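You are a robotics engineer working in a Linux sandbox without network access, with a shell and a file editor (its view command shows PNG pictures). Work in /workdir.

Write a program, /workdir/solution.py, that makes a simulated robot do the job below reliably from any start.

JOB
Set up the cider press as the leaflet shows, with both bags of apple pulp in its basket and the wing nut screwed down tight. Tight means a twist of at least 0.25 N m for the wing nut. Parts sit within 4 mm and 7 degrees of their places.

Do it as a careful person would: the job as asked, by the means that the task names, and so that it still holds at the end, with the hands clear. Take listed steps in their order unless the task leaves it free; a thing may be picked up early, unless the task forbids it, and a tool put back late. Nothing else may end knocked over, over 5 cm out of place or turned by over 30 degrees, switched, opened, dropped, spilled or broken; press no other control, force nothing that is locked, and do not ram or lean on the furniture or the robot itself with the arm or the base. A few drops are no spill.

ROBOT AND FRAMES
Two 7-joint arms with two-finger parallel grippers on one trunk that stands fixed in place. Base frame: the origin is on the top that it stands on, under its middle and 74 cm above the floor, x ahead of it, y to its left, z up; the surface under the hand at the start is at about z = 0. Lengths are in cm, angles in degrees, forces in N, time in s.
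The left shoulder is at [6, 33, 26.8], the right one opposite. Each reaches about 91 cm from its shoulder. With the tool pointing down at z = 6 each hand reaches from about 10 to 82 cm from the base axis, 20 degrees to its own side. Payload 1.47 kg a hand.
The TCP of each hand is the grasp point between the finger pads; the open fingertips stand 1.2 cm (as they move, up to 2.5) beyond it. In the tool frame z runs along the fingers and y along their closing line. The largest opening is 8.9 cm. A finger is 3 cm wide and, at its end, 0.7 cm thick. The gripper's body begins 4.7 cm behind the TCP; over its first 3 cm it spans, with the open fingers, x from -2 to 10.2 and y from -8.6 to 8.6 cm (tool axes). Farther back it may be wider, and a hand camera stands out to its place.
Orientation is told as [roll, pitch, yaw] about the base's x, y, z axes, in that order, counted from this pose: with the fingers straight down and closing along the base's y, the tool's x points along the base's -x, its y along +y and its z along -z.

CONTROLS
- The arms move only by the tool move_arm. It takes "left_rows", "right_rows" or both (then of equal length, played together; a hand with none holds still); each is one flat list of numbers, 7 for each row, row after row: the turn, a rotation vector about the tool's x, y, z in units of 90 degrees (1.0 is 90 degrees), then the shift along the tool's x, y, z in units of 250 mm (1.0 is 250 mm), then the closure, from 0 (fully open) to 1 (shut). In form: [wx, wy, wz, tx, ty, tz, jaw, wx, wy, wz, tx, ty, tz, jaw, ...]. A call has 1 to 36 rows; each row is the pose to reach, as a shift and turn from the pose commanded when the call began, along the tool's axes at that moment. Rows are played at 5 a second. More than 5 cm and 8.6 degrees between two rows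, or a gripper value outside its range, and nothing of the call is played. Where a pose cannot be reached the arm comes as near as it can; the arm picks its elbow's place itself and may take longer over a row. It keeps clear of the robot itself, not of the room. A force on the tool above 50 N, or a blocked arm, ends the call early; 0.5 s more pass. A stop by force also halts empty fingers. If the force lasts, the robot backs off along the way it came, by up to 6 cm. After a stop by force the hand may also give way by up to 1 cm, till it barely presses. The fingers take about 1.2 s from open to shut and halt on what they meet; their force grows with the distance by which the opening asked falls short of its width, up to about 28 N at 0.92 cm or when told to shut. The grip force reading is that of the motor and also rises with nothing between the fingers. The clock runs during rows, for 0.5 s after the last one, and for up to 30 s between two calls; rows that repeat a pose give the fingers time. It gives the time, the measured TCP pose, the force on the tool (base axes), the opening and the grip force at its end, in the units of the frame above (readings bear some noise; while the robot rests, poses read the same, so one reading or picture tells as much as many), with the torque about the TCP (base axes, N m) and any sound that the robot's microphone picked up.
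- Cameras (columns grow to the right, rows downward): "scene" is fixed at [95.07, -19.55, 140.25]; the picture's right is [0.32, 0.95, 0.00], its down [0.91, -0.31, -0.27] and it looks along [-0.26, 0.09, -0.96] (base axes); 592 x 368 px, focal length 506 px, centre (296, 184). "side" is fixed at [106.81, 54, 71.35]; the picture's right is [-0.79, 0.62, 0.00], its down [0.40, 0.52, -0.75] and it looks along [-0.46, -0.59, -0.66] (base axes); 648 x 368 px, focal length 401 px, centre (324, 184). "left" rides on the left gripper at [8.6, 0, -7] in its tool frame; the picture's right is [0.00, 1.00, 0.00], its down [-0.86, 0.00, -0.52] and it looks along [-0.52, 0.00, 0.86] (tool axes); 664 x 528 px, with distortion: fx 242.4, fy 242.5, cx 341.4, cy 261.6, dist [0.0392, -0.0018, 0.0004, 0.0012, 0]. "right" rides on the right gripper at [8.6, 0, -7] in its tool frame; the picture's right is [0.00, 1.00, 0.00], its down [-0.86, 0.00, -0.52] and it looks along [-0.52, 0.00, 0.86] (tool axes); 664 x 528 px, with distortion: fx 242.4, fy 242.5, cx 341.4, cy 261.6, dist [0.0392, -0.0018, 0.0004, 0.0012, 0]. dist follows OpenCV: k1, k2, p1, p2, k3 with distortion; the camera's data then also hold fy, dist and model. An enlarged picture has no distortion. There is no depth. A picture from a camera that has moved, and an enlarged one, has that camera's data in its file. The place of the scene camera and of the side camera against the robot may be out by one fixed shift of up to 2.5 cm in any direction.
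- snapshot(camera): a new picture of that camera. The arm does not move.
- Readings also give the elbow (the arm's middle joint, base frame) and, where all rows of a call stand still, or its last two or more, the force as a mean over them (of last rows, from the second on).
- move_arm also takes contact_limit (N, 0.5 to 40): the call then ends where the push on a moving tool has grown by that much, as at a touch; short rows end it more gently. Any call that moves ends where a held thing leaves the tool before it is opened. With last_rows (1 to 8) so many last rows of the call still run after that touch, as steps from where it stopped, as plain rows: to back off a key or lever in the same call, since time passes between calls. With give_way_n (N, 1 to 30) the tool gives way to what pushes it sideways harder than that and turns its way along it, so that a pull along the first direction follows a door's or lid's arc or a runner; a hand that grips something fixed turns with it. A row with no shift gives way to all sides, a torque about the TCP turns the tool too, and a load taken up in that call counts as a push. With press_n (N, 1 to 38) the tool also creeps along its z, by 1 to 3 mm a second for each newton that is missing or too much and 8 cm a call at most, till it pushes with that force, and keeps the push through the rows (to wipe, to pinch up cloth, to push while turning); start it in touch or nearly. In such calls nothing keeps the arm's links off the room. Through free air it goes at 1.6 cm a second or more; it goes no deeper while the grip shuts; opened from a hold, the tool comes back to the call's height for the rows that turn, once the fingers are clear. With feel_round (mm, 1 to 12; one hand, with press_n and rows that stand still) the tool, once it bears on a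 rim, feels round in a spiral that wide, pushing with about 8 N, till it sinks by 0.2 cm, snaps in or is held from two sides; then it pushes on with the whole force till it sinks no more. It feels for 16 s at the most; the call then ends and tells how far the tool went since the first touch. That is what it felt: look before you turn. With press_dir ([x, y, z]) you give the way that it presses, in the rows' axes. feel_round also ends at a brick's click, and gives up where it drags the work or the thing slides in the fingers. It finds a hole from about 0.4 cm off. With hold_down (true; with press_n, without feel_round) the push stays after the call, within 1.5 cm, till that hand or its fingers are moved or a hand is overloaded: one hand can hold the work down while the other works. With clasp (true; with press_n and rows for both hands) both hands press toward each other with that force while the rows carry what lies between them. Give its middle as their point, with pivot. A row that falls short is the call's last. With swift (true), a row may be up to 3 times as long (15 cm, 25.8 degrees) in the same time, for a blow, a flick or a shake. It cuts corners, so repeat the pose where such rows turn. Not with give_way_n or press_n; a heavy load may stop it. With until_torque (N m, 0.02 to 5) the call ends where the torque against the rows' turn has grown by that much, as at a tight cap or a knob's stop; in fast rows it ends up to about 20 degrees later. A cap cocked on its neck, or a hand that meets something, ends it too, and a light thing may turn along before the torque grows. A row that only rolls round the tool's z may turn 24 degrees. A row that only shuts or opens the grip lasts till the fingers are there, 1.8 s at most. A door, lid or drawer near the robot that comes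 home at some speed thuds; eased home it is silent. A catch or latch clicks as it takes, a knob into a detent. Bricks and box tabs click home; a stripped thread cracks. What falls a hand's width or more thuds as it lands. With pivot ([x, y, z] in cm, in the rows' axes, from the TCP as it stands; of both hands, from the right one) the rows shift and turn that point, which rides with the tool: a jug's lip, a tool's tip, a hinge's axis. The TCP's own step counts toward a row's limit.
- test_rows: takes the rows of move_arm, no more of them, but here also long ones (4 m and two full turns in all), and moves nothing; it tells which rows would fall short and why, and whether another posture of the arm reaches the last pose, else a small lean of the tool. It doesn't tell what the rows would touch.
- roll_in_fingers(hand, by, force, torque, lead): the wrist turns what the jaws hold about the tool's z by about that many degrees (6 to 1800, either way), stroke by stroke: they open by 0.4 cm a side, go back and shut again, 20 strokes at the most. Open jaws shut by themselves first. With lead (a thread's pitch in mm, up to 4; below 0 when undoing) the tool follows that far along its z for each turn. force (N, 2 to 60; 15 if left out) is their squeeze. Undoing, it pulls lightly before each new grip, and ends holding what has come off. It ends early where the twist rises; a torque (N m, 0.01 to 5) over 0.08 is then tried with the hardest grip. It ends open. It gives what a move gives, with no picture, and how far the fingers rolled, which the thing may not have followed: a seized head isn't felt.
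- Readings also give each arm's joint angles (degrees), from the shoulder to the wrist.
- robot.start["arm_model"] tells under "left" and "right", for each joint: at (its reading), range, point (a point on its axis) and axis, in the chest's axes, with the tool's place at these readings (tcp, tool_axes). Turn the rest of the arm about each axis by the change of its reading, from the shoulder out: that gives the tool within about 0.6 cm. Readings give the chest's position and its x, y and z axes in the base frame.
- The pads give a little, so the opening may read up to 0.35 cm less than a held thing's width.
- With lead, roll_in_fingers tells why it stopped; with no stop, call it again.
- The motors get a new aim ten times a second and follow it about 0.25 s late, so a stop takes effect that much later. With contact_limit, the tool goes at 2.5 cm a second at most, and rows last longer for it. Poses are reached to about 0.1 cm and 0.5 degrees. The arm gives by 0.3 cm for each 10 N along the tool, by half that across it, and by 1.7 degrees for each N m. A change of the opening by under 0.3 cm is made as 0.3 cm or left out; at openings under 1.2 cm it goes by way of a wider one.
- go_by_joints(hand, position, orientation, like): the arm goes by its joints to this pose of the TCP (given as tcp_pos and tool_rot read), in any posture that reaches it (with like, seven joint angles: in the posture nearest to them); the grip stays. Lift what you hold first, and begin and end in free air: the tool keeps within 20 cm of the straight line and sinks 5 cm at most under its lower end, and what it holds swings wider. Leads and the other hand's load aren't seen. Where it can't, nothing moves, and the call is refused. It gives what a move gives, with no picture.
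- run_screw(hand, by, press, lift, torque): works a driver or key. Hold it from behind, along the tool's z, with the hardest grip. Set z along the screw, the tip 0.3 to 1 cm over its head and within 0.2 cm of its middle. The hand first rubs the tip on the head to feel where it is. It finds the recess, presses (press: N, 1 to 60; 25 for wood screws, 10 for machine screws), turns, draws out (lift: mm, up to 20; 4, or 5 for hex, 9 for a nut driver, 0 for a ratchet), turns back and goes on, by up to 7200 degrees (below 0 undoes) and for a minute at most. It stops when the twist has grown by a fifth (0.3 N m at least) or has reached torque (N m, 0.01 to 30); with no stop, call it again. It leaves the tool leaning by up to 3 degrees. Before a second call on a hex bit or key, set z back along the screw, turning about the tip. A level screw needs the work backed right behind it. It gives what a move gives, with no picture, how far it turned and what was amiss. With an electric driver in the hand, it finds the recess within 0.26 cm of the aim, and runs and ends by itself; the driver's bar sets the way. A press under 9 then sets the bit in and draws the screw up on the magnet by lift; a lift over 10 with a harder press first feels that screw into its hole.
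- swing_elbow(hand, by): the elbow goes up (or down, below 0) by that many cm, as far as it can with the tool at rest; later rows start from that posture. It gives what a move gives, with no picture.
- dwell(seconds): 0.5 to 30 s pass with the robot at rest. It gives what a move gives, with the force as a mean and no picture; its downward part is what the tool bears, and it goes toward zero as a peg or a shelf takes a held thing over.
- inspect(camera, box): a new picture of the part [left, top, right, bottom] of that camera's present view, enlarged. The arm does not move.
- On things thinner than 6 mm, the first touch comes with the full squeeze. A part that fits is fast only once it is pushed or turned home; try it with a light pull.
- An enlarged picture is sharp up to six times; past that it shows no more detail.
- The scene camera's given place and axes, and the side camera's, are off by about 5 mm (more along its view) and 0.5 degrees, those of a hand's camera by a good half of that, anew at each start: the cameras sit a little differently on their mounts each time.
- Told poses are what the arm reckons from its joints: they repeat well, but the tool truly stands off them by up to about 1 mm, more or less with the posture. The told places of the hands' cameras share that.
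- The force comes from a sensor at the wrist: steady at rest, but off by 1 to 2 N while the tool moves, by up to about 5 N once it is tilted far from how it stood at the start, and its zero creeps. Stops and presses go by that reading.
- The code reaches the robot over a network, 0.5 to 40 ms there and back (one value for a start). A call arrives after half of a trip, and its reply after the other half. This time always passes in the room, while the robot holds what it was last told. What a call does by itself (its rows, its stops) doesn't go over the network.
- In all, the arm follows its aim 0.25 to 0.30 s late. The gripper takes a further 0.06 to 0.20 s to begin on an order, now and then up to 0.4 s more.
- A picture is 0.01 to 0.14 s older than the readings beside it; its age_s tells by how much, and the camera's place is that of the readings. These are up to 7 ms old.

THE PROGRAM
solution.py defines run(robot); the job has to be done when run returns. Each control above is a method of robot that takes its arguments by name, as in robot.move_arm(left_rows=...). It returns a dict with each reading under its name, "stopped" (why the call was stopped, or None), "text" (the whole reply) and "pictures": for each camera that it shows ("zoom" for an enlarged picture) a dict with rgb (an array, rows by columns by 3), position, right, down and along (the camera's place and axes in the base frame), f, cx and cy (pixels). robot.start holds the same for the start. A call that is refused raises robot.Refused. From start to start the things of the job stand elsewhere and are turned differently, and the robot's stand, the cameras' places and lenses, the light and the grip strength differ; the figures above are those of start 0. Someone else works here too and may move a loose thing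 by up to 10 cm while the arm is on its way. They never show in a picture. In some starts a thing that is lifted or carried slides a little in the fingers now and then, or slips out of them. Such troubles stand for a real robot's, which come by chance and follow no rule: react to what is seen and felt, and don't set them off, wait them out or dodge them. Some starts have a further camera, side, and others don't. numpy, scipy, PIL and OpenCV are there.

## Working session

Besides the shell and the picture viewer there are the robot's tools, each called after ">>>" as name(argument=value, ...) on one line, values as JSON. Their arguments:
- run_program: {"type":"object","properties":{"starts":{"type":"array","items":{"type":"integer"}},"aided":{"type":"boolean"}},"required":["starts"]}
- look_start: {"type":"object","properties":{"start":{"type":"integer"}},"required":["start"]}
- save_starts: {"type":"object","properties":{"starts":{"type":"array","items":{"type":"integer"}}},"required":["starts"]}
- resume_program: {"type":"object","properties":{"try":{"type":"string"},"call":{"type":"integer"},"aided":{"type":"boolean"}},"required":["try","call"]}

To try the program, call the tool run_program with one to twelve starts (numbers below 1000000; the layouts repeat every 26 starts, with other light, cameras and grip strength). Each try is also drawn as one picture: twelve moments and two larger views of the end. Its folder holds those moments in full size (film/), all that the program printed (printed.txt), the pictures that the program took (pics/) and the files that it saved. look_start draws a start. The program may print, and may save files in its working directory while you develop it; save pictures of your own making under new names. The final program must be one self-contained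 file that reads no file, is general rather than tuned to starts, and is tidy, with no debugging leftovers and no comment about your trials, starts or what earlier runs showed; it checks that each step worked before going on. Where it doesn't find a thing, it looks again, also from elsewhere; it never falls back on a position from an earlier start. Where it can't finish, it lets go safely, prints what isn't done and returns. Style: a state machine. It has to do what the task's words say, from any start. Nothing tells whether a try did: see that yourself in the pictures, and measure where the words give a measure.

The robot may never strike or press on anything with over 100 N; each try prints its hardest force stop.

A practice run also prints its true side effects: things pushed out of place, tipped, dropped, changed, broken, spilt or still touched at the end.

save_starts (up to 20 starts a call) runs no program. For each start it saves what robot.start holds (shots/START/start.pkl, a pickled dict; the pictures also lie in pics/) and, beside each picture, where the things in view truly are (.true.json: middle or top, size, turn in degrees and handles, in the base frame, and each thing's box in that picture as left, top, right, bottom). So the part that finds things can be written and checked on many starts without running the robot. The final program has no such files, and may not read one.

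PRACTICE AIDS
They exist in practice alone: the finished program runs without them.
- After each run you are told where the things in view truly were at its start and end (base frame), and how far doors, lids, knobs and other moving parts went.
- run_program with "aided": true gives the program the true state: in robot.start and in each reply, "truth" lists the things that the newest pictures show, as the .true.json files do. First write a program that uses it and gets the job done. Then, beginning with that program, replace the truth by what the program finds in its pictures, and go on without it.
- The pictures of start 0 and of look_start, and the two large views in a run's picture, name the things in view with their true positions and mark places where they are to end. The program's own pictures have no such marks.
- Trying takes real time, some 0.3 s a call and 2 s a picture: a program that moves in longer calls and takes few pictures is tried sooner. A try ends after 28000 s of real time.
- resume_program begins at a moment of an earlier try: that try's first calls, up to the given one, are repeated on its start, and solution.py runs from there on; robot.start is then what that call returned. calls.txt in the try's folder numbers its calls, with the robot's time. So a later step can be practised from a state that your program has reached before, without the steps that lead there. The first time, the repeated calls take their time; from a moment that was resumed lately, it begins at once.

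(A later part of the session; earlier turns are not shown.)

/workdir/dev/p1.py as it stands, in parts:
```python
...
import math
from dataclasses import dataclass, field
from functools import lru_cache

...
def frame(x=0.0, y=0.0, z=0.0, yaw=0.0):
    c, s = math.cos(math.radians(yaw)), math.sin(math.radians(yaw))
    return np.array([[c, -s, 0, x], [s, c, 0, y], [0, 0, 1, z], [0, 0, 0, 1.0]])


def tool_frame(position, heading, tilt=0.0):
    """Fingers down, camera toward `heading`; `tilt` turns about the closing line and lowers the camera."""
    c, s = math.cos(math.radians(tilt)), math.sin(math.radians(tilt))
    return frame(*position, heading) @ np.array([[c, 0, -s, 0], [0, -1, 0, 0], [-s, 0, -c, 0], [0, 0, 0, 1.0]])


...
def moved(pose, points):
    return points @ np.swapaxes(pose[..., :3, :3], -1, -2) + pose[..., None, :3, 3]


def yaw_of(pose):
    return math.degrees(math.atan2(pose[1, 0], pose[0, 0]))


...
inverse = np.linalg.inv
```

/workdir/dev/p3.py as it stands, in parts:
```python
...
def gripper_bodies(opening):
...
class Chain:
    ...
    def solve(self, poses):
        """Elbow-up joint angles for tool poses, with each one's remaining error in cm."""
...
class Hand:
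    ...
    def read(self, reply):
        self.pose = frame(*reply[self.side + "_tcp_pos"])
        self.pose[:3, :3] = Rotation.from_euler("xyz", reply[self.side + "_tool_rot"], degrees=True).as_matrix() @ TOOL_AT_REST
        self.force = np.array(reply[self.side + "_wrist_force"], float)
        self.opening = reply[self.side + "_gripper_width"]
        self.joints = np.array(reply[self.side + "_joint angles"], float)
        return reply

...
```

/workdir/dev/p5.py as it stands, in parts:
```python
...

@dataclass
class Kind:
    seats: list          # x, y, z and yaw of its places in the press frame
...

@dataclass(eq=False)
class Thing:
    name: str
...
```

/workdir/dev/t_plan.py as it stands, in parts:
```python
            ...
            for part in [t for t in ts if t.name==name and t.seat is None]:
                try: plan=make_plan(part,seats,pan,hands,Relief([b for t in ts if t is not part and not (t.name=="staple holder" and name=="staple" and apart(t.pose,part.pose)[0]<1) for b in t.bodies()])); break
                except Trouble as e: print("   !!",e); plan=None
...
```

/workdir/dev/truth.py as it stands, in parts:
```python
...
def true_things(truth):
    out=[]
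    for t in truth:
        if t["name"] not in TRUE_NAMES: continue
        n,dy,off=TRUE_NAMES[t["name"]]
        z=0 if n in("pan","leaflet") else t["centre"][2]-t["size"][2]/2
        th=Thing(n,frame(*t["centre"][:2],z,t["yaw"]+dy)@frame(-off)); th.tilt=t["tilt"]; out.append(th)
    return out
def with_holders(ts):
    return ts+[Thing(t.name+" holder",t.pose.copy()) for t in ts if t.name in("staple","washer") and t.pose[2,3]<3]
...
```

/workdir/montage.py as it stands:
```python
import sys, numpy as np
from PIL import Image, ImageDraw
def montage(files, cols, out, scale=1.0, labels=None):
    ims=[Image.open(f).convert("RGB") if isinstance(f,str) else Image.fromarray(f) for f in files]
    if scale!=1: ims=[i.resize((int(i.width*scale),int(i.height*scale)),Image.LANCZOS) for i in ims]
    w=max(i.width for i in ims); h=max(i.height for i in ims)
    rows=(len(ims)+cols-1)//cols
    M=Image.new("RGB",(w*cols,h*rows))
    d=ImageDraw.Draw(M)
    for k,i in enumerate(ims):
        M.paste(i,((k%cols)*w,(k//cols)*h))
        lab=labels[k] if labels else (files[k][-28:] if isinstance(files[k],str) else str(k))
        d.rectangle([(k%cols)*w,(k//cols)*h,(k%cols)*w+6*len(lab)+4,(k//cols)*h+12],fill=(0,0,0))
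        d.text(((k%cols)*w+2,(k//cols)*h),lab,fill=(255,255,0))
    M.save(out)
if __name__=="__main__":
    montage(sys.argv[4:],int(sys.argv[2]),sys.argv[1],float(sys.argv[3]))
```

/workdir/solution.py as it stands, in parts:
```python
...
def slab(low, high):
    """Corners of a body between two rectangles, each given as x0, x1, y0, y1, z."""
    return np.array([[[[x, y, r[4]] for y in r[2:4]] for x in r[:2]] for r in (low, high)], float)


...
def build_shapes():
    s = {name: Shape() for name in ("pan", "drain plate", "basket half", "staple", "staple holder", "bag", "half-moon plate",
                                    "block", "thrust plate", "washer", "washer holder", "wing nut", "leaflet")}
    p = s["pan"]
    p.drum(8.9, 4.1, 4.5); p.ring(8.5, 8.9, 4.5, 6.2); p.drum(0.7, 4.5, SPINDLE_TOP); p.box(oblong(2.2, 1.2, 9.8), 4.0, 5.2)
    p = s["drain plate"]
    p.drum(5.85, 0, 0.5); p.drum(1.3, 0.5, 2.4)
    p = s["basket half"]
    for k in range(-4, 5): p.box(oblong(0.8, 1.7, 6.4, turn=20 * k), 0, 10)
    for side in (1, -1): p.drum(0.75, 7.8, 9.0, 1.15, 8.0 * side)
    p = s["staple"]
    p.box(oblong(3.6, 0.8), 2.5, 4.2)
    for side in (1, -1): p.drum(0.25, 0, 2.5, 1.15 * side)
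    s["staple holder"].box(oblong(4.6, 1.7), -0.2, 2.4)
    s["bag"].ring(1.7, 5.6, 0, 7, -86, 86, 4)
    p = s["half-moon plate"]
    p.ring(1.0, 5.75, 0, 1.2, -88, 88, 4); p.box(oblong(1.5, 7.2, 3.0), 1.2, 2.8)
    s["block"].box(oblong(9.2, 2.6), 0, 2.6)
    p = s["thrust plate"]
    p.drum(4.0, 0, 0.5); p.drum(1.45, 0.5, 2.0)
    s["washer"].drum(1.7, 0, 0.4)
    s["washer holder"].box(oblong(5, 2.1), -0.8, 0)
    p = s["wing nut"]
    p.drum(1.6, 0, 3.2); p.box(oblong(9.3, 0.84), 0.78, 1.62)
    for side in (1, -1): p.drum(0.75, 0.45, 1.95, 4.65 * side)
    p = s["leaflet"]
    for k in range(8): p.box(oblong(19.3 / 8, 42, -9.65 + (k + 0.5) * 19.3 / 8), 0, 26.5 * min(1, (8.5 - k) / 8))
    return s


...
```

>>> run_program(starts=[27,28,30,32,33,34,35,37], aided=true)

```text
start 27: the program ran to its end; ended at 108 s after 71 calls; force stops 0; side effects: none; picture: runs/027_start27/film.png
truly, at the start (base frame, cm): press pan middle [52.0, 6.6, 11.1], turned 94.0 degrees; drain plate middle [41.2, -12.8, 1.6], turned 88.0 degrees; basket half middle [39.7, -28.4, 5.4], turned 88.0 degrees; lock staple middle [60.8, -33.0, 2.7], turned 88.0 degrees; apple pulp bag middle [36.0, 31.7, 3.5], turned -99.0 degrees; half-moon plate middle [44.1, 43.0, 1.8], turned 90.0 degrees; press block middle [57.1, -16.3, 1.7], turned 88.0 degrees; basket half middle [50.2, -28.8, 5.4], turned 88.0 degrees; lock staple middle [61.0, -26.0, 2.7], turned 88.0 degrees; apple pulp bag middle [48.1, 23.3, 3.9], turned 145.0 degrees; half-moon plate middle [54.8, 40.5, 1.8], turned -5.0 degrees; press block middle [57.3, -10.3, 1.7], turned 88.0 degrees; thrust plate middle [64.8, 25.5, 1.4], turned 90.0 degrees; brass washer middle [64.8, 34.5, 1.4], turned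 90.0 degrees; wing nut middle [64.5, 44.5, 2.0], turned 90.0 degrees; press leaflet middle [21.2, -6.0, 13.3], turned 91.0 degrees
truly, at the end (base frame, cm): press pan middle [52.0, 6.6, 11.1], turned 94.0 degrees; drain plate middle [41.2, -12.8, 1.6], turned 88.0 degrees; basket half middle [39.7, -28.4, 5.4], turned 88.0 degrees; lock staple middle [60.8, -33.0, 2.7], turned 88.0 degrees; apple pulp bag middle [36.0, 31.7, 3.5], turned -99.0 degrees; half-moon plate middle [44.1, 43.0, 1.8], turned 90.0 degrees; press block middle [57.1, -16.3, 1.7], turned 88.0 degrees; basket half middle [50.2, -28.8, 5.4], turned 88.0 degrees; lock staple middle [61.0, -26.0, 2.7], turned 88.0 degrees; apple pulp bag middle [48.1, 23.3, 3.9], turned 145.0 degrees; half-moon plate middle [54.8, 40.5, 1.8], turned -5.0 degrees; press block middle [57.3, -10.3, 1.7], turned 88.0 degrees; thrust plate middle [64.8, 25.5, 1.4], turned 90.0 degrees; brass washer middle [64.8, 34.5, 1.4], turned 90.0 degrees; wing nut middle [64.5, 44.5, 2.0], turned 90.0 degrees
19 things 1
pan view 0 15 no way

start 28: the program ran to its end; ended at 102 s after 68 calls; force stops 0; side effects: none; picture: runs/027_start28/film.png
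truly, at the start (base frame, cm): press pan middle [52.5, 12.3, 11.1], turned 91.0 degrees; drain plate middle [46.6, -6.7, 1.6], turned 173.0 degrees; basket half middle [45.4, -23.4, 5.4], turned 92.0 degrees; lock staple middle [66.7, -26.4, 2.7], turned 92.0 degrees; apple pulp bag middle [45.1, 31.6, 3.9], turned 92.0 degrees; half-moon plate middle [44.1, 47.6, 1.8], turned 92.0 degrees; press block middle [61.9, -10.0, 1.7], turned 92.0 degrees; basket half middle [55.9, -23.0, 5.4], turned 92.0 degrees; lock staple middle [66.5, -19.4, 2.7], turned 92.0 degrees; apple pulp bag middle [54.6, 31.9, 3.9], turned 92.0 degrees; half-moon plate middle [53.1, 47.8, 1.8], turned 92.0 degrees; press block middle [61.7, -4.0, 1.7], turned 92.0 degrees; thrust plate middle [65.3, 30.7, 1.4], turned 92.0 degrees; brass washer middle [65.1, 39.7, 1.4], turned 92.0 degrees; wing nut middle [64.5, 49.7, 2.0], turned 92.0 degrees; press leaflet middle [19.8, 2.0, 13.3], turned 80.0 degrees
truly, at the end (base frame, cm): press pan middle [52.5, 12.3, 11.1], turned 91.0 degrees; drain plate middle [46.6, -6.7, 1.6], turned 173.0 degrees; basket half middle [45.4, -23.4, 5.4], turned 92.0 degrees; lock staple middle [66.7, -26.4, 2.7], turned 92.0 degrees; apple pulp bag middle [45.1, 31.6, 3.9], turned 92.0 degrees; half-moon plate middle [44.1, 47.6, 1.8], turned 92.0 degrees; press block middle [61.9, -10.0, 1.7], turned 92.0 degrees; basket half middle [55.9, -23.0, 5.4], turned 92.0 degrees; lock staple middle [66.5, -19.4, 2.7], turned 92.0 degrees; apple pulp bag middle [54.6, 31.9, 3.9], turned 92.0 degrees; half-moon plate middle [53.1, 47.8, 1.8], turned 92.0 degrees; press block middle [61.7, -4.0, 1.7], turned 92.0 degrees; thrust plate middle [65.3, 30.7, 1.4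], turned 92.0 degrees; brass washer middle [65.1, 39.7, 1.4], turned 92.0 degrees; wing nut middle [64.5, 49.7, 2.0], turned 92.0 degrees
19 things 1
pan view -110 0 no way
pan view 0 15 no way
pan view 110 0 no way

start 30: the program ran to its end; ended at 94 s after 64 calls; force stops 0; side effects: none; picture: runs/027_start30/film.png
truly, at the start (base frame, cm): press pan middle [54.4, 17.0, 11.1], turned 90.0 degrees; drain plate middle [40.4, -4.4, 1.6], turned 94.0 degrees; basket half middle [40.6, -20.1, 5.4], turned 94.0 degrees; lock staple middle [62.1, -22.3, 2.7], turned 94.0 degrees; apple pulp bag middle [44.6, 34.4, 3.9], turned 126.0 degrees; half-moon plate middle [44.1, 53.0, 1.8], turned 90.0 degrees; press block middle [56.6, -6.2, 1.7], turned 94.0 degrees; basket half middle [51.1, -19.3, 5.4], turned 94.0 degrees; lock staple middle [61.5, -15.3, 2.7], turned 94.0 degrees; apple pulp bag middle [54.1, 37.0, 3.9], turned 90.0 degrees; half-moon plate middle [51.7, 50.0, 1.8], turned -86.0 degrees; press block middle [56.1, -0.2, 1.7], turned 94.0 degrees; thrust plate middle [64.8, 35.5, 1.4], turned 90.0 degrees; brass washer middle [64.8, 44.5, 1.4], turned 90.0 degrees; wing nut middle [64.5, 54.5, 2.0], turned 90.0 degrees; press leaflet middle [18.2, 5.4, 13.3], turned 85.0 degrees
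truly, at the end (base frame, cm): press pan middle [54.4, 17.0, 11.1], turned 90.0 degrees; drain plate middle [40.4, -4.4, 1.6], turned 94.0 degrees; basket half middle [40.6, -20.1, 5.4], turned 94.0 degrees; lock staple middle [62.1, -22.3, 2.7], turned 94.0 degrees; apple pulp bag middle [44.6, 34.4, 3.9], turned 126.0 degrees; half-moon plate middle [44.1, 53.0, 1.8], turned 90.0 degrees; press block middle [56.6, -6.2, 1.7], turned 94.0 degrees; basket half middle [51.1, -19.3, 5.4], turned 94.0 degrees; lock staple middle [61.5, -15.3, 2.7], turned 94.0 degrees; apple pulp bag middle [54.1, 37.0, 3.9], turned 90.0 degrees; half-moon plate middle [51.7, 50.0, 1.8], turned -86.0 degrees; press block middle [56.1, -0.2, 1.7], turned 94.0 degrees; thrust plate middle [64.8, 35.5, 1.4], turned 90.0 degrees; brass washer middle [64.8, 44.5, 1.4], turned 90.0 degrees; wing nut middle [64.5, 54.5, 2.0], turned 90.0 degrees
19 things 1
pan view -110 0 no way
pan view 0 0 no way
pan view 0 15 no way
pan view 0 0 no way
pan view 110 0 no way

start 32: the program ran to its end; ended at 116 s after 69 calls; force stops 0; side effects: none; picture: runs/027_start32/film.png
truly, at the start (base frame, cm): press pan middle [52.7, -2.5, 11.1], turned 86.0 degrees; drain plate middle [44.9, -23.0, 1.6], turned 87.0 degrees; basket half middle [39.4, -38.9, 5.4], turned -23.0 degrees; lock staple middle [64.0, -43.6, 2.7], turned 87.0 degrees; apple pulp bag middle [44.6, 17.0, 3.9], turned 90.0 degrees; half-moon plate middle [44.1, 33.0, 1.8], turned 90.0 degrees; press block middle [60.7, -26.8, 1.7], turned 87.0 degrees; basket half middle [53.5, -39.2, 5.4], turned 87.0 degrees; lock staple middle [64.4, -36.6, 2.7], turned 87.0 degrees; apple pulp bag middle [54.1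, 17.0, 3.9], turned 90.0 degrees; half-moon plate middle [54.8, 34.7, 1.8], turned 34.0 degrees; press block middle [61.0, -20.9, 1.7], turned 87.0 degrees; thrust plate middle [64.8, 15.5, 1.4], turned 90.0 degrees; brass washer middle [64.8, 24.5, 1.4], turned 90.0 degrees; wing nut middle [64.5, 34.5, 2.0], turned 90.0 degrees; press leaflet middle [21.2, 1.1, 13.3], turned 84.0 degrees
truly, at the end (base frame, cm): press pan middle [52.7, -2.5, 11.1], turned 86.0 degrees; drain plate middle [44.9, -23.0, 1.6], turned 87.0 degrees; basket half middle [39.4, -38.9, 5.4], turned -23.0 degrees; lock staple middle [64.0, -43.6, 2.7], turned 87.0 degrees; apple pulp bag middle [44.6, 17.0, 3.9], turned 90.0 degrees; half-moon plate middle [44.1, 33.0, 1.8], turned 90.0 degrees; press block middle [60.7, -26.8, 1.7], turned 87.0 degrees; basket half middle [53.5, -39.2, 5.4], turned 87.0 degrees; lock staple middle [64.4, -36.6, 2.7], turned 87.0 degrees; apple pulp bag middle [54.1, 17.0, 3.9], turned 90.0 degrees; half-moon plate middle [54.8, 34.7, 1.8], turned 34.0 degrees; press block middle [61.0, -20.9, 1.7], turned 87.0 degrees; thrust plate middle [64.8, 15.5, 1.4], turned 90.0 degrees; brass washer middle [64.8, 24.5, 1.4], turned 90.0 degrees; wing nut middle [64.5, 34.5, 2.0], turned 90.0 degrees
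19 things 1
pan view 0 15 no way
pan view 0 15 no way

start 33: the program ran to its end; ended at 108 s after 67 calls; force stops 0; side effects: none; picture: runs/027_start33/film.png
truly, at the start (base frame, cm): press pan middle [51.9, 3.0, 11.1], turned 90.0 degrees; drain plate middle [47.0, -20.8, 1.6], turned 92.0 degrees; basket half middle [46.4, -36.5, 5.4], turned 92.0 degrees; lock staple middle [67.7, -39.7, 2.7], turned 92.0 degrees; apple pulp bag middle [44.6, 22.0, 3.9], turned 90.0 degrees; half-moon plate middle [44.1, 38.0, 1.8], turned 90.0 degrees; press block middle [63.1, -23.4, 1.7], turned 92.0 degrees; basket half middle [56.9, -36.2, 5.4], turned 92.0 degrees; lock staple middle [67.5, -32.7, 2.7], turned 92.0 degrees; apple pulp bag middle [54.1, 22.0, 3.9], turned 90.0 degrees; half-moon plate middle [53.1, 38.0, 1.8], turned 90.0 degrees; press block middle [62.9, -17.4, 1.7], turned 92.0 degrees; thrust plate middle [64.8, 20.5, 1.4], turned 90.0 degrees; brass washer middle [64.8, 29.5, 1.4], turned 90.0 degrees; wing nut middle [64.5, 39.5, 2.0], turned 90.0 degrees; press leaflet middle [20.5, 4.4, 13.3], turned 77.0 degrees
truly, at the end (base frame, cm): press pan middle [51.9, 3.0, 11.1], turned 90.0 degrees; drain plate middle [47.0, -20.8, 1.6], turned 92.0 degrees; basket half middle [46.4, -36.5, 5.4], turned 92.0 degrees; lock staple middle [67.7, -39.7, 2.7], turned 92.0 degrees; apple pulp bag middle [44.6, 22.0, 3.9], turned 90.0 degrees; half-moon plate middle [44.1, 38.0, 1.8], turned 90.0 degrees; press block middle [63.1, -23.4, 1.7], turned 92.0 degrees; basket half middle [56.9, -36.2, 5.4], turned 92.0 degrees; lock staple middle [67.5, -32.7, 2.7], turned 92.0 degrees; apple pulp bag middle [54.1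, 22.0, 3.9], turned 90.0 degrees; half-moon plate middle [53.1, 38.0, 1.8], turned 90.0 degrees; press block middle [62.9, -17.4, 1.7], turned 92.0 degrees; thrust plate middle [64.8, 20.5, 1.4], turned 90.0 degrees; brass washer middle [64.8, 29.5, 1.4], turned 90.0 degrees; wing nut middle [64.5, 39.5, 2.0], turned 90.0 degrees
19 things 1
pan view 0 15 no way
pan view 0 15 no way

start 34: the program ran to its end; ended at 113 s after 66 calls; force stops 0; side effects: none; picture: runs/027_start34/film.png
truly, at the start (base frame, cm): press pan middle [54.7, 7.2, 11.1], turned 89.0 degrees; drain plate middle [46.3, -14.7, 1.6], turned 91.0 degrees; basket half middle [45.6, -30.4, 5.4], turned 91.0 degrees; lock staple middle [66.9, -33.7, 2.7], turned 91.0 degrees; apple pulp bag middle [30.8, 38.0, 3.5], turned 75.0 degrees; half-moon plate middle [44.1, 43.0, 1.8], turned 90.0 degrees; press block middle [62.3, -17.3, 1.7], turned 91.0 degrees; basket half middle [56.1, -30.2, 5.4], turned 91.0 degrees; lock staple middle [66.7, -26.7, 2.7], turned 91.0 degrees; apple pulp bag middle [54.1, 27.0, 3.9], turned 90.0 degrees; half-moon plate middle [53.6, 45.3, 1.8], turned -67.0 degrees; press block middle [62.2, -11.3, 1.7], turned 91.0 degrees; thrust plate middle [63.6, 24.6, 1.4], turned -154.0 degrees; brass washer middle [64.8, 34.5, 1.4], turned 90.0 degrees; wing nut middle [64.5, 44.5, 2.0], turned 90.0 degrees; press leaflet middle [18.6, -1.6, 13.3], turned 96.0 degrees
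truly, at the end (base frame, cm): press pan middle [54.7, 7.2, 11.1], turned 89.0 degrees; drain plate middle [46.3, -14.7, 1.6], turned 91.0 degrees; basket half middle [45.6, -30.4, 5.4], turned 91.0 degrees; lock staple middle [66.9, -33.7, 2.7], turned 91.0 degrees; apple pulp bag middle [30.8, 38.0, 3.5], turned 75.0 degrees; half-moon plate middle [44.1, 43.0, 1.8], turned 90.0 degrees; press block middle [62.3, -17.3, 1.7], turned 91.0 degrees; basket half middle [56.1, -30.2, 5.4], turned 91.0 degrees; lock staple middle [66.7, -26.7, 2.7], turned 91.0 degrees; apple pulp bag middle [54.1, 27.0, 3.9], turned 90.0 degrees; half-moon plate middle [53.6, 45.3, 1.8], turned -67.0 degrees; press block middle [62.2, -11.3, 1.7], turned 91.0 degrees; thrust plate middle [63.6, 24.6, 1.4], turned -154.0 degrees; brass washer middle [64.8, 34.5, 1.4], turned 90.0 degrees; wing nut middle [64.5, 44.5, 2.0], turned 90.0 degrees
19 things 1
pan view 0 15 no way
pan view 0 15 no way

start 35: the program ran to its end; ended at 107 s after 70 calls; force stops 0; side effects: none; picture: runs/027_start35/film.png
truly, at the start (base frame, cm): press pan middle [52.4, -14.2, 11.1], turned 90.0 degrees; drain plate middle [45.9, -33.0, 1.6], turned 88.0 degrees; basket half middle [38.3, -54.9, 5.5], turned -27.0 degrees; lock staple middle [65.5, -53.1, 2.7], turned 88.0 degrees; apple pulp bag middle [43.0, 6.3, 3.9], turned 89.0 degrees; half-moon plate middle [42.6, 22.3, 1.8], turned 89.0 degrees; press block middle [61.8, -36.5, 1.7], turned 88.0 degrees; basket half middle [54.9, -49.0, 5.4], turned 88.0 degrees; lock staple middle [65.7, -46.1, 2.7], turned 88.0 degrees; apple pulp bag middle [52.5, 6.2, 3.9], turned 89.0 degrees; half-moon plate middle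 [51.6, 22.2, 1.8], turned 89.0 degrees; press block middle [62.0, -30.5, 1.7], turned 88.0 degrees; thrust plate middle [63.2, 4.6, 1.4], turned 89.0 degrees; brass washer middle [63.3, 13.6, 1.4], turned 89.0 degrees; wing nut middle [63.1, 23.6, 2.0], turned 89.0 degrees; press leaflet middle [20.7, -0.5, 13.3], turned 78.0 degrees
truly, at the end (base frame, cm): press pan middle [52.4, -14.2, 11.1], turned 90.0 degrees; drain plate middle [45.9, -33.0, 1.6], turned 88.0 degrees; basket half middle [38.3, -54.9, 5.5], turned -27.0 degrees; lock staple middle [65.5, -53.1, 2.7], turned 88.0 degrees; apple pulp bag middle [43.0, 6.3, 3.9], turned 89.0 degrees; half-moon plate middle [42.6, 22.3, 1.8], turned 89.0 degrees; press block middle [61.8, -36.5, 1.7], turned 88.0 degrees; basket half middle [54.9, -49.0, 5.4], turned 88.0 degrees; lock staple middle [65.7, -46.1, 2.7], turned 88.0 degrees; apple pulp bag middle [52.5, 6.2, 3.9], turned 89.0 degrees; half-moon plate middle [51.6, 22.2, 1.8], turned 89.0 degrees; press block middle [62.0, -30.5, 1.7], turned 88.0 degrees; thrust plate middle [63.2, 4.6, 1.4], turned 89.0 degrees; brass washer middle [63.3, 13.6, 1.4], turned 89.0 degrees; wing nut middle [63.1, 23.6, 2.0], turned 89.0 degrees
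19 things 1
pan view -110 0 no way
pan view 0 15 no way
pan view 110 0 no way

start 37: the program ran to its end; ended at 120 s after 69 calls; force stops 0; side effects: none; picture: runs/027_start37/film.png
truly, at the start (base frame, cm): press pan middle [46.3, -0.4, 11.1], turned 135.0 degrees; drain plate middle [55.9, -21.2, 1.6], turned 128.0 degrees; basket half middle [64.7, -34.3, 5.4], turned 128.0 degrees; lock staple middle [83.8, -24.4, 2.7], turned 128.0 degrees; apple pulp bag middle [26.6, 8.2, 3.9], turned 135.0 degrees; half-moon plate middle [14.9, 19.1, 1.8], turned 135.0 degrees; press block middle [70.5, -13.9, 1.7], turned 128.0 degrees; basket half middle [73.0, -27.9, 5.4], turned 128.0 degrees; lock staple middle [79.6, -18.9, 2.7], turned 128.0 degrees; apple pulp bag middle [33.3, 14.9, 3.9], turned 135.0 degrees; half-moon plate middle [21.3, 25.5, 1.8], turned 135.0 degrees; press block middle [66.8, -9.1, 1.7], turned 128.0 degrees; thrust plate middle [43.7, 20.0, 1.4], turned 100.0 degrees; brass washer middle [35.6, 27.8, 1.4], turned 135.0 degrees; wing nut middle [28.3, 34.6, 2.0], turned 135.0 degrees; pulp tray middle [28.0, 21.5, 0.6], turned 135.0 degrees
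truly, at the end (base frame, cm): press pan middle [46.3, -0.4, 11.1], turned 135.0 degrees; drain plate middle [55.9, -21.2, 1.6], turned 128.0 degrees; basket half middle [64.7, -34.3, 5.4], turned 128.0 degrees; lock staple middle [83.8, -24.4, 2.7], turned 128.0 degrees; apple pulp bag middle [26.6, 8.2, 3.9], turned 135.0 degrees; half-moon plate middle [14.9, 19.1, 1.8], turned 135.0 degrees; press block middle [70.5, -13.9, 1.7], turned 128.0 degrees; basket half middle [73.0, -27.9, 5.4], turned 128.0 degrees; lock staple middle [79.6, -18.9, 2.7], turned 128.0 degrees; apple pulp bag middle [33.3, 14.9, 3.9], turned 135.0 degrees; half-moon plate middle [21.3, 25.5, 1.8], turned 135.0 degrees; press block middle [66.8, -9.1, 1.7], turned 128.0 degrees; thrust plate middle [43.7, 20.0, 1.4], turned 100.0 degrees; brass washer middle [35.6, 27.8, 1.4], turned 135.0 degrees; wing nut middle [28.3, 34.6, 2.0], turned 135.0 degrees
18 things 0
half-moon plate the right arm fell short by 7.3 cm and 10 degrees
staple the right arm was stopped: stopped in row 18 (right hand): the arm was blocked (upper arm on something outside); the commanded pose is now the measured one
half-moon plate the right arm fell short by 2.1 cm and 5 degrees
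```

```bash
cd /workdir; du -sh runs/027*; df -h . | tail -1
```

```text
35M	runs/027_start27
34M	runs/027_start28
34M	runs/027_start30
37M	runs/027_start32
37M	runs/027_start33
34M	runs/027_start34
33M	runs/027_start35
35M	runs/027_start37
/dev/vda        252G  2.4G   79G   3% /
```

```bash
cd /workdir
cat > dev/p2.py <<'E'


# ---------------------------------------------------------------- shapes

def unit(vectors):
    return vectors / (np.linalg.norm(vectors, axis=-1, keepdims=True) + 1e-12)


def arc(radius, first=0.0, last=360.0, steps=None, x=0.0, y=0.0):
    steps = steps or max(3, math.ceil(abs(last - first) / min(12, 20 / radius)))
    angles = np.radians(np.linspace(first, last, steps + 1))
    return np.c_[x + radius * np.cos(angles), y + radius * np.sin(angles)]


def oblong(length, width, x=0.0, y=0.0, turn=0.0):
    corners = np.array([[1, 1, 0], [-1, 1, 0], [-1, -1, 0], [1, -1, 0], [1, 1, 0]]) * [length / 2, width / 2, 0]
    return moved(frame(yaw=turn), corners + [x, y, 0])[:, :2]


def half_ring(inner, outer, chord):
    a, b = (math.degrees(math.acos(chord / radius)) for radius in (outer, inner))
    return np.r_[arc(outer, -a, a), arc(inner, b, -b), arc(outer, -a, a)[:1]]


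def level(outline, z):
    return np.c_[outline, np.full(len(outline), z)]


def slab(low, high):
    """Corners of a body between two rectangles, each given as x0, x1, y0, y1, z."""
    return np.array([[[[x, y, r[4]] for y in r[2:4]] for x in r[:2]] for r in (low, high)], float)


def planes_of(bodies):
    """The bounding planes of convex bodies, filled up to the same count for each."""
    planes = [np.unique(ConvexHull(body.reshape(-1, 3)).equations.round(4), axis=0) for body in bodies]
    return np.array([np.resize(each, (max(map(len, planes)), 4)) for each in planes], np.float32)


class Shape:
    """A rigid thing: convex bodies that take up room, edges that a camera can see, and patches of known colour."""

    def __init__(self):
        self.bodies, self.patches = [], []
        self.edges = np.zeros((0, 5, 3))    # middle, direction, the normals of its two faces, length

    @cached_property
    def planes(self):
        return planes_of(self.bodies)

    @cached_property
    def corners(self):
        return np.concatenate(self.bodies)

    def lines(self, starts, ends, one_face, other_face):
        lengths = np.linalg.norm(ends - starts, axis=-1).ravel()
        counts = np.ceil(lengths / 0.4 + 1e-6).astype(int)
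        starts, ends, one_face, other_face = (np.repeat(np.broadcast_to(a, starts.shape).reshape(-1, 3), counts, 0)
                                              for a in (starts, ends, one_face, other_face))
        shares = np.concatenate([(np.arange(count) + 0.5) / count for count in counts])[:, None]
        sizes = np.repeat(lengths / counts, counts)[:, None] * np.ones(3)
        self.edges = np.r_[self.edges, np.stack([starts + shares * (ends - starts), unit(ends - starts), one_face, other_face, sizes], 1)]

    def surface(self, rings):
        """The edges of a surface through closed outlines, the outside lying to the right of their run from the first to the last."""
        grid = np.array(rings, float)
        up, round_ = np.diff(grid, axis=0), np.diff(grid, axis=1)
        normals = unit(np.cross(round_[:-1] + round_[1:], up[:, :-1] + up[:, 1:]))
        cap = np.broadcast_to([0, 0, 1.0], normals[:1].shape)
        self.lines(grid[:, :-1], grid[:, 1:], np.r_[-cap, normals], np.r_[normals, cap])
        self.lines(grid[:-1, :-1], grid[1:, :-1], np.roll(normals, 1, axis=1), normals)

    def turned(self, profile, x=0.0, y=0.0):
        """A surface of revolution through (radius, z) pairs, from its foot up."""
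        steps = len(arc(max(radius for radius, _ in profile))) - 1
        self.surface([level(arc(radius, steps=steps, x=x, y=y), z) for radius, z in profile])

    def mark(self, outline, z):
        """A line on a level face."""
        self.lines(level(outline[:-1], z), level(outline[1:], z), [0, 0, 1.0], [0, 0, -1.0])

    def body(self, outline, low, high):
        self.bodies.append(np.r_[level(outline, low), level(outline, high)])

    def box(self, outline, low, high):
        self.body(outline[:-1], low, high)
        self.surface([level(outline, low), level(outline, high)])

    def drum(self, radius, low, high, x=0.0, y=0.0):
        self.body(arc(radius, steps=14, x=x, y=y)[:-1], low, high)
        self.turned([(radius, low), (radius, high)], x, y)

    def wall(self, inner, outer, low, high, first=0, last=360, pieces=16):
        cuts = np.linspace(first, last, pieces + 1)
        for a, b in zip(cuts, cuts[1:]):
            self.body(np.r_[arc(outer, a, b, 2), arc(inner / math.cos(math.radians(b - a) / 2), a, b, 1)], low, high)

    def rod(self, start, end, radius, ball=0.0):
        """A round bar with a ball at its end."""
        start, end = np.array(start, float), np.array(end, float)
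        length, pose = np.linalg.norm(end - start), frame(*start)
        pose[:3, :3] = Rotation.align_vectors([end - start], [[0, 0, 1]])[0].as_matrix()
        profile = [(radius, 0), (radius, length)] if not ball else [(radius, 0)] + [
            (r, length + z) for r, z in arc(ball, -math.degrees(math.acos(radius / ball)), 85, 9)]
        self.surface([moved(pose, level(arc(r, steps=20), z)) for r, z in profile])
        self.bodies.append(moved(pose, np.r_[level(arc(radius, steps=6), 0), level(arc(radius, steps=6), length)]))
        if ball:
            self.bodies.append(end + np.concatenate([level(arc(r, steps=6), z) for r, z in arc(ball, -60, 60, 2)]))

    def paint(self, colour, outline, z):
        self.patches += [(colour, point) for point in level(np.array(outline, float), z)]


def build_shapes():
    shapes = defaultdict(Shape)

    pan = shapes["pan"]
    pan.turned([(8.9, 4.1), (8.9, 6.2), (8.5, 6.2), (8.5, 4.5)])
    pan.body(arc(8.9, steps=16), 4.1, 4.5)
    pan.wall(8.5, 8.9, 4.5, 6.2)
    pan.drum(0.7, 4.5, 22.3)
    for k in range(6):
        pan.box(oblong(0.6, 1.0, 7.4, turn=30 + 60 * k), 4.5, 5.5)
    pan.rod((8.9, 0, 4.3), (10.5, 0, 4.0), 0.5)
    pan.paint("red", np.r_[arc(3, steps=6), arc(6, steps=10)], 4.5)

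    drain = shapes["drain plate"]
    drain.drum(5.85, 0, 0.6)
    drain.drum(1.3, 0.6, 2.4)
    drain.mark(arc(0.92), 2.4)
    drain.paint("grey", np.r_[arc(3.0, steps=6), arc(4.8, steps=10)], 0.6)

    basket = shapes["basket half"]
    for k in range(-4, 5):
        basket.box(oblong(0.7, 1.7, 6.35, turn=20 * k), 0, 10)
    for side in (1, -1):
        basket.drum(0.75, 7.4, 9.0, 1.15, 8.0 * side)
        basket.mark(arc(0.45, x=1.15, y=8.0 * side), 9.0)
    basket.paint("oak", arc(6.35, -80, 80, 8), 10)
    basket.paint("black", [(1.15, 8), (1.15, -8)], 9.0)

    staple = shapes["staple"]
    staple.box(oblong(3.6, 0.8), 2.5, 4.2)
    for side in (1, -1):
        staple.drum(0.25, 0, 2.5, 1.15 * side)
    staple.paint("brass", [(-1, 0), (0, 0), (1, 0)], 4.2)
    shapes["staple holder"].box(oblong(4.6, 1.7), -0.2, 2.4)

    bag = shapes["bag"]
    bag.surface([level(half_ring(1.7, 5.6, 0.3), z) for z in (0, 7)])
    bag.wall(1.7, 5.6, 0, 7, -80, 80, 5)
    bag.mark(arc(3.6, -70, 70), 7)
    bag.paint("burlap", np.r_[arc(2.7, -60, 60, 3), arc(4.6, -70, 70, 5)], 7)

    moon = shapes["half-moon plate"]
    moon.surface([level(half_ring(1.0, 5.75, 0.15), z) for z in (0, 1.2)])
    moon.wall(1.0, 5.75, 0, 1.2, -82, 82, 5)
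    moon.box(oblong(1.5, 7.2, 3.0), 1.2, 2.8)
    moon.paint("beech", [(3, y) for y in (-2.8, -1.4, 0, 1.4, 2.8)], 2.8)
    moon.paint("beech", [(1.1, 4.4), (1.1, 2.4), (1.1, -2.4), (1.1, -4.4), (4.8, 0)], 1.2)

    shapes["block"].box(oblong(9.2, 2.6), 0, 2.6)
    shapes["block"].paint("walnut", [(x, 0) for x in (-3.6, -1.8, 0, 1.8, 3.6)], 2.6)

    thrust = shapes["thrust plate"]
    thrust.drum(4.0, 0, 0.5)
    thrust.drum(1.45, 0.5, 2.0)
    thrust.mark(arc(0.9), 2.0)
    thrust.paint("black", arc(2.9, steps=10), 0.5)

    washer = shapes["washer"]
    washer.drum(1.7, 0, 0.4)
    washer.mark(arc(0.95), 0.4)
    washer.paint("brass", arc(1.3, steps=8), 0.4)
    shapes["washer holder"].box(oblong(5, 2.1), -0.8, 0)

    nut = shapes["wing nut"]
    nut.drum(1.6, 0, 3.2)
    nut.mark(arc(0.9), 3.2)
    for side in (1, -1):
        nut.rod((1.6 * side, 0, 1.2), (4.65 * side, 0, 1.2), 0.42, 0.75)
    nut.paint("crimson", arc(1.25, steps=6), 3.2)
    nut.paint("crimson", [(4.65, 0), (-4.65, 0)], 1.6)

    leaflet = shapes["leaflet"]
    for k in range(8):
        leaflet.body(oblong(19.3 / 8, 42, -9.65 + (k + 0.5) * 19.3 / 8), 0, 26.5 * min(1, (8.5 - k) / 8))
    return dict(shapes)


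SHAPES = build_shapes()


@dataclass(eq=False)
class Thing:
    name: str
    pose: np.ndarray
    seat: tuple = None

    @property
    def shape(self):
        return SHAPES[self.name]

    def bodies(self):
        return [moved(self.pose, body) for body in self.shape.bodies]
E
python3 - <<'E'
import re
s=open('/workdir/dev/p1.py').read()
s=s.replace("from dataclasses import dataclass, field\nfrom functools import lru_cache","from collections import defaultdict\nfrom dataclasses import dataclass\nfrom functools import cached_property, lru_cache")
open('/workdir/dev/p1.py','w').write(s)
s=open('/workdir/dev/p5.py').read()
a=s.index("@dataclass(eq=False)\nclass Thing"); b=s.index("@dataclass\nclass Plan")
open('/workdir/dev/p5.py','w').write(s[:a]+s[b:])
E
cat > dev/p4.py <<'E'


# ---------------------------------------------------------------- seeing

def camera_pose(picture):
    pose = np.eye(4)
    pose[:3] = np.c_[picture["right"], picture["down"], picture["along"], picture["position"]]
    return pose


def sample(image, pixels):
    """The image's values at pixel places, in an array of any shape."""
    places = pixels.astype(np.float32).reshape(len(pixels), -1, 2)
    return cv2.remap(image, places, None, cv2.INTER_LINEAR, borderMode=cv2.BORDER_REPLICATE).reshape(*pixels.shape[:-1], -1)


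def blocked(planes, points, eye, shrink):
    """Which of the lines from the points to the eye pass through one of the convex bodies."""
    normals, offsets = planes[..., :3].reshape(-1, 3), planes[..., 3].ravel() + shrink
    here = (points.astype(np.float32) @ normals.T + offsets).reshape(len(points), *planes.shape[:2])
    there = (eye.astype(np.float32) @ normals.T + offsets).reshape(planes.shape[:2])
    crossing = here / (here - there + 1e-9)
    enter, leave = np.where(here > 0, crossing, 0).max(2), np.where(there > 0, crossing, 1).min(2)
    return ((enter < leave) & ~((here > 0) & (there > 0)).any(2)).any(1)


class View:
    """An undistorted picture and the place of its camera; `screens` are the poses and planes of things in the way."""

    def __init__(self, picture, mount_error=np.eye(4), screens=()):
        self.told = camera_pose(picture)
        self.pose = self.told @ mount_error
        self.f, self.centre = picture["f"], np.array([picture["cx"], picture["cy"]]) - 0.5
        self.rgb = cv2.GaussianBlur(picture["rgb"].astype(np.float32), (0, 0), 0.8)
        self.tones = np.log(self.rgb + 25) @ TONE_AXES
        self.size = np.array(self.rgb.shape[1::-1])
        self.screens = list(screens)

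    def pixels(self, local):
        """Where points that are given in the camera's frame lie in the picture."""
        return self.f * local[..., :2] / np.maximum(local[..., 2:], 0.5) + self.centre

    def project(self, points):
        return self.pixels(moved(inverse(self.pose), points))

    def scale(self, point):
        """Pixels to the cm at a point."""
        return self.f / max(3.0, (point - self.pose[:3, 3]) @ self.pose[:3, 2])

    def holds(self, pixels, border=4):
        return ((pixels > border) & (pixels < self.size - 1 - border)).all(-1)

    def shows(self, points, things):
        """Which points lie in the picture with none of the things in front of them."""
        shown = self.holds(self.project(points))
        screens = [(thing.pose, thing.shape.planes, 0.07) for thing in things] + [(*screen, -0.15) for screen in self.screens]
        for pose, planes, shrink in screens:
            if shown.any():
                back = inverse(pose)
                shown[shown] = ~blocked(planes, moved(back, points[shown]), moved(back, self.pose[None, :3, 3])[0], shrink)
        return shown

    def edges(self, thing, others=()):
        """The edges of a thing that show: points and directions in its own frame, and weights."""
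        point, direction, one, other, size = thing.shape.edges.transpose(1, 0, 2)
        sight = unit(moved(inverse(thing.pose), self.pose[None, :3, 3]) - point)
        a, b = (one * sight).sum(1), (other * sight).sum(1)
        outline = (a > 0) != (b > 0)
        crease = (np.minimum(a, b) > 0.05) & ((one * other).sum(1) < 0.7)
        weight = np.where(outline, 1.0, 0.5 * crease) * size[:, 0] * np.linalg.norm(np.cross(direction, sight), axis=1)
        keep = np.flatnonzero(weight > 0.01)
        keep = keep[self.shows(moved(thing.pose, point[keep]), [thing, *others])]
        return point[keep], direction[keep], weight[keep]

    def across(self, pose, points, directions):
        """Pixels of edge points, and the unit vectors along and across the edge there."""
        pixels = self.project(moved(pose, points))
        along = unit(self.project(moved(pose, points + 0.05 * directions)) - pixels)
        return pixels, along, along[..., ::-1] * [1, -1]

    def nearest_edges(self, pixels, along, across, blur):
        """How far across the picture's own edge lies from each of the pixels, and how sure that is, from 0 to 1."""
        step = max(1.0, blur / 3)
        offsets = np.arange(-math.ceil(2.5 * blur / step) - 2, math.ceil(2.5 * blur / step) + 3) * step
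        places = pixels[:, None, None] + offsets[:, None, None] * across[:, None, None] + np.arange(-1, 2)[:, None] * 1.5 * step * along[:, None, None]
        tones = sample(self.tones, places)
        rise = np.linalg.norm((tones[:, 2:] - tones[:, :-2]).mean(2), axis=2)
        drift = np.linalg.norm((tones[:, 2:-2, 2] - tones[:, 2:-2, 0]), axis=2) / 1.5
        before, here, after = rise[:, :-2], rise[:, 1:-1], rise[:, 2:]
        peak = (here >= before) & (here > after) & (drift < 0.6 * here)
        where = offsets[2:-2] + step * 0.5 * (before - after) / np.minimum(before - 2 * here + after, -1e-6)
        where = np.where(peak, where, 0)
        pull = peak * here ** 2 / (here ** 2 + EDGE_CONTRAST ** 2) * np.exp(-0.5 * (where / blur) ** 2)
        best = np.argmax(pull * np.sqrt(here), axis=1)[:, None]
        return np.take_along_axis(where, best, 1)[:, 0], np.take_along_axis(pull, best, 1)[:, 0]


TONE_AXES = np.array([[0.33, 1.0, -0.4], [0.34, -1.0, -0.4], [0.33, 0.0, 0.8]], np.float32)
EDGE_CONTRAST = 0.07


def nudge(values):
    """The pose of a shift in cm and a turn in degrees, given as six numbers."""
    pose = frame(*values[:3])
    pose[:3, :3] = Rotation.from_rotvec(values[3:6], degrees=True).as_matrix()
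    return pose


def fit(arrange, leeway, blurs, others=()):
    """Least squares fit of model edges to picture edges.

    `arrange(values)` sets the poses of things and views from the values and gives the (view, thing) pairs to compare.
    `leeway` is how far each value is expected to stray from zero, `blurs` how far in cm an edge is sought, step by step.
    Gives the values and the share of the edges that was found.
    """
    leeway = np.array(leeway, float)
    values, free = np.zeros(len(leeway)), np.flatnonzero(leeway)
    for count, blur in enumerate(blurs):
        pairs = arrange(values)
        if count % 3 == 0:
            edges = [view.edges(thing, [t for t in {*others, *(t for v, t in pairs if v is view)} if t is not thing]) for view, thing in pairs]
        rows = []
        for (view, thing), (points, directions, weights) in zip(pairs, edges):
            if len(points):
                scale = view.scale(moved(thing.pose, points).mean(0))
                pixels, along, across = view.across(thing.pose, points, directions)
                offset, sure = view.nearest_edges(pixels, along, across, max(1.0, blur * scale))
                rows.append((view, thing, points, pixels, across / scale, offset / scale, weights * sure, weights))
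        if not rows:
            return values, 0.0
        slopes = []
        for k in free:
            arrange(values + 0.01 * np.eye(len(values))[k])
            slopes.append(np.concatenate([((view.project(moved(thing.pose, points)) - pixels) * across).sum(1) / 0.01
                                          for view, thing, points, pixels, across, *_ in rows]))
        offset, trust, weights = (np.concatenate([row[k] for row in rows]) for k in (5, 6, 7))
        slopes, prior = np.array(slopes), max(blur, 0.12) ** 2 / leeway[free] ** 2
        values[free] += np.linalg.solve((slopes * trust) @ slopes.T + np.diag(prior), (slopes * trust) @ offset - prior * values[free])
    arrange(values)
    return values, trust.sum() / weights.sum()


BLURS = (0.5, 0.4, 0.3, 0.2, 0.15, 0.1, 0.08, 0.08, 0.08)


def fit_thing(views, thing, leeway, others=(), blurs=BLURS):
    """Moves a thing to where the views show it; tells how well it matches."""
    start = thing.pose

    def arrange(values):
        thing.pose = start @ nudge(values)
        return [(view, thing) for view in views]

    return fit(arrange, leeway, blurs, others)[1]
E
cat > dev/lib.py <<'E'
import sys,pickle,time,glob,os
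sys.path.insert(0,'/workdir')
for _f in ("p1","p2","p3","p4","p5","truth"): exec(compile(open(f'/workdir/dev/{_f}.py').read(),_f,'exec'))
from montage import montage
np.set_printoptions(suppress=True,precision=2,linewidth=200)
DATA={int(p.split("start")[1].split("/")[0]):p for p in glob.glob('/workdir/runs/02[67]_*/views.pkl')}
def load(k):
    d=pickle.load(open(DATA.get(k,k),'rb'))
    for v in d["views"]: v["cam"]["rgb"]=cv2.imdecode(v["cam"]["rgb"],1)
    seen={(t["name"],tuple(t["centre"])):t for v in d["views"] for t in v["truth"]}
    seen.update({(t["name"],tuple(t["centre"])):t for t in d["start"]["truth"] if t["name"]=="press leaflet" and not any(k[0]==t["name"] for k in seen)})
    d["things"]=with_holders(true_things(seen.values())); return d
def hand_view(v,err=np.eye(4)):
    return View(v["cam"],err,[(v["tool"],planes_of(gripper_bodies(v["opening"])[:-2]))])
def draw(view,things,others=(),up=1,im=None,col=None):
    if im is None: im=cv2.resize(view.rgb.astype(np.uint8),None,fx=up,fy=up,interpolation=cv2.INTER_CUBIC)
    for t in things:
        p,d,w=view.edges(t,[o for o in [*things,*others] if o is not t])
        if len(p):
            for u in (view.project(moved(t.pose,p))+0.5)*up-0.5: cv2.circle(im,(int(u[0]*16),int(u[1]*16)),14,col or (0,255,0),-1,cv2.LINE_AA,4)
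    return im
def crop(im,view,thing,up=1,pad=0.8,size=590):
    uv=(view.project(moved(thing.pose,thing.shape.corners))+.5)*up; lo,hi=uv.min(0),uv.max(0); c=(lo+hi)/2; r=(hi-lo).max()/2+pad*view.scale(thing.pose[:3,3])*up
    s=size/(2*r); return cv2.warpAffine(im,np.array([[s,0,size/2-s*c[0]],[0,s,size/2-s*c[1]]]),(size,size),flags=cv2.INTER_LINEAR)
E
cat > dev/t1.py <<'E'
exec(open('/workdir/dev/lib.py').read())
d=load(int(sys.argv[1])); out=[];lab=[]; seen=set()
for v in d["views"]:
    if not v["tag"].endswith("pre"): continue
    n=v["tag"][:-4]
    if n in seen: continue
    seen.add(n); V=hand_view(v)
    t=min([t for t in d["things"] if t.name==n],key=lambda t:np.linalg.norm(t.pose[:2,3]-v["tool"][:2,3]+0*t.pose[:2,0])); t=min([t for t in d["things"] if t.name==n],key=lambda t:np.linalg.norm(V.project(moved(t.pose,t.shape.corners)).mean(0)-V.size/2))
    others=[o for o in d["things"] if o is not t and np.linalg.norm(o.pose[:2,3]-t.pose[:2,3])<15]
    p0=t.pose; t0=time.time(); s=fit_thing([V],t,(1,1,.3,0,0,5),others); e=inverse(p0)@t.pose
    print(n,"%.2f"%s,e[:3,3],"%.1f"%yaw_of(e),"%.2fs"%(time.time()-t0),"scale %.1f"%V.scale(t.pose[:3,3]))
    out.append(crop(draw(V,[t],others,2),V,t,2)); lab.append(n)
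montage(out,3,'v/a.png',1,lab)
E
python3 dev/t1.py 26
```

```text
thrust plate 0.80 [-0.45 -0.39 -0.39] -0.0 0.02s scale 41.6
bag 0.56 [-0.25  0.68 -0.49] 0.3 0.01s scale 24.9
washer 0.73 [-0.15 -0.48 -0.19] -0.0 0.01s scale 66.2
half-moon plate 0.80 [-0.55  0.14 -0.36] 0.2 0.01s scale 29.8
wing nut 0.73 [-0.28 -0.35 -0.24] 0.0 0.02s scale 31.8
block 0.92 [0.03 0.13 0.14] 0.3 0.01s scale 36.3
drain plate 0.56 [-0.21  0.13 -0.08] 0.1 0.02s scale 30.6
staple 0.85 [-0.09  0.12 -0.04] 0.4 0.01s scale 51.9
basket half 0.74 [-0.07  0.03  0.45] 0.4 0.04s scale 16.1
```

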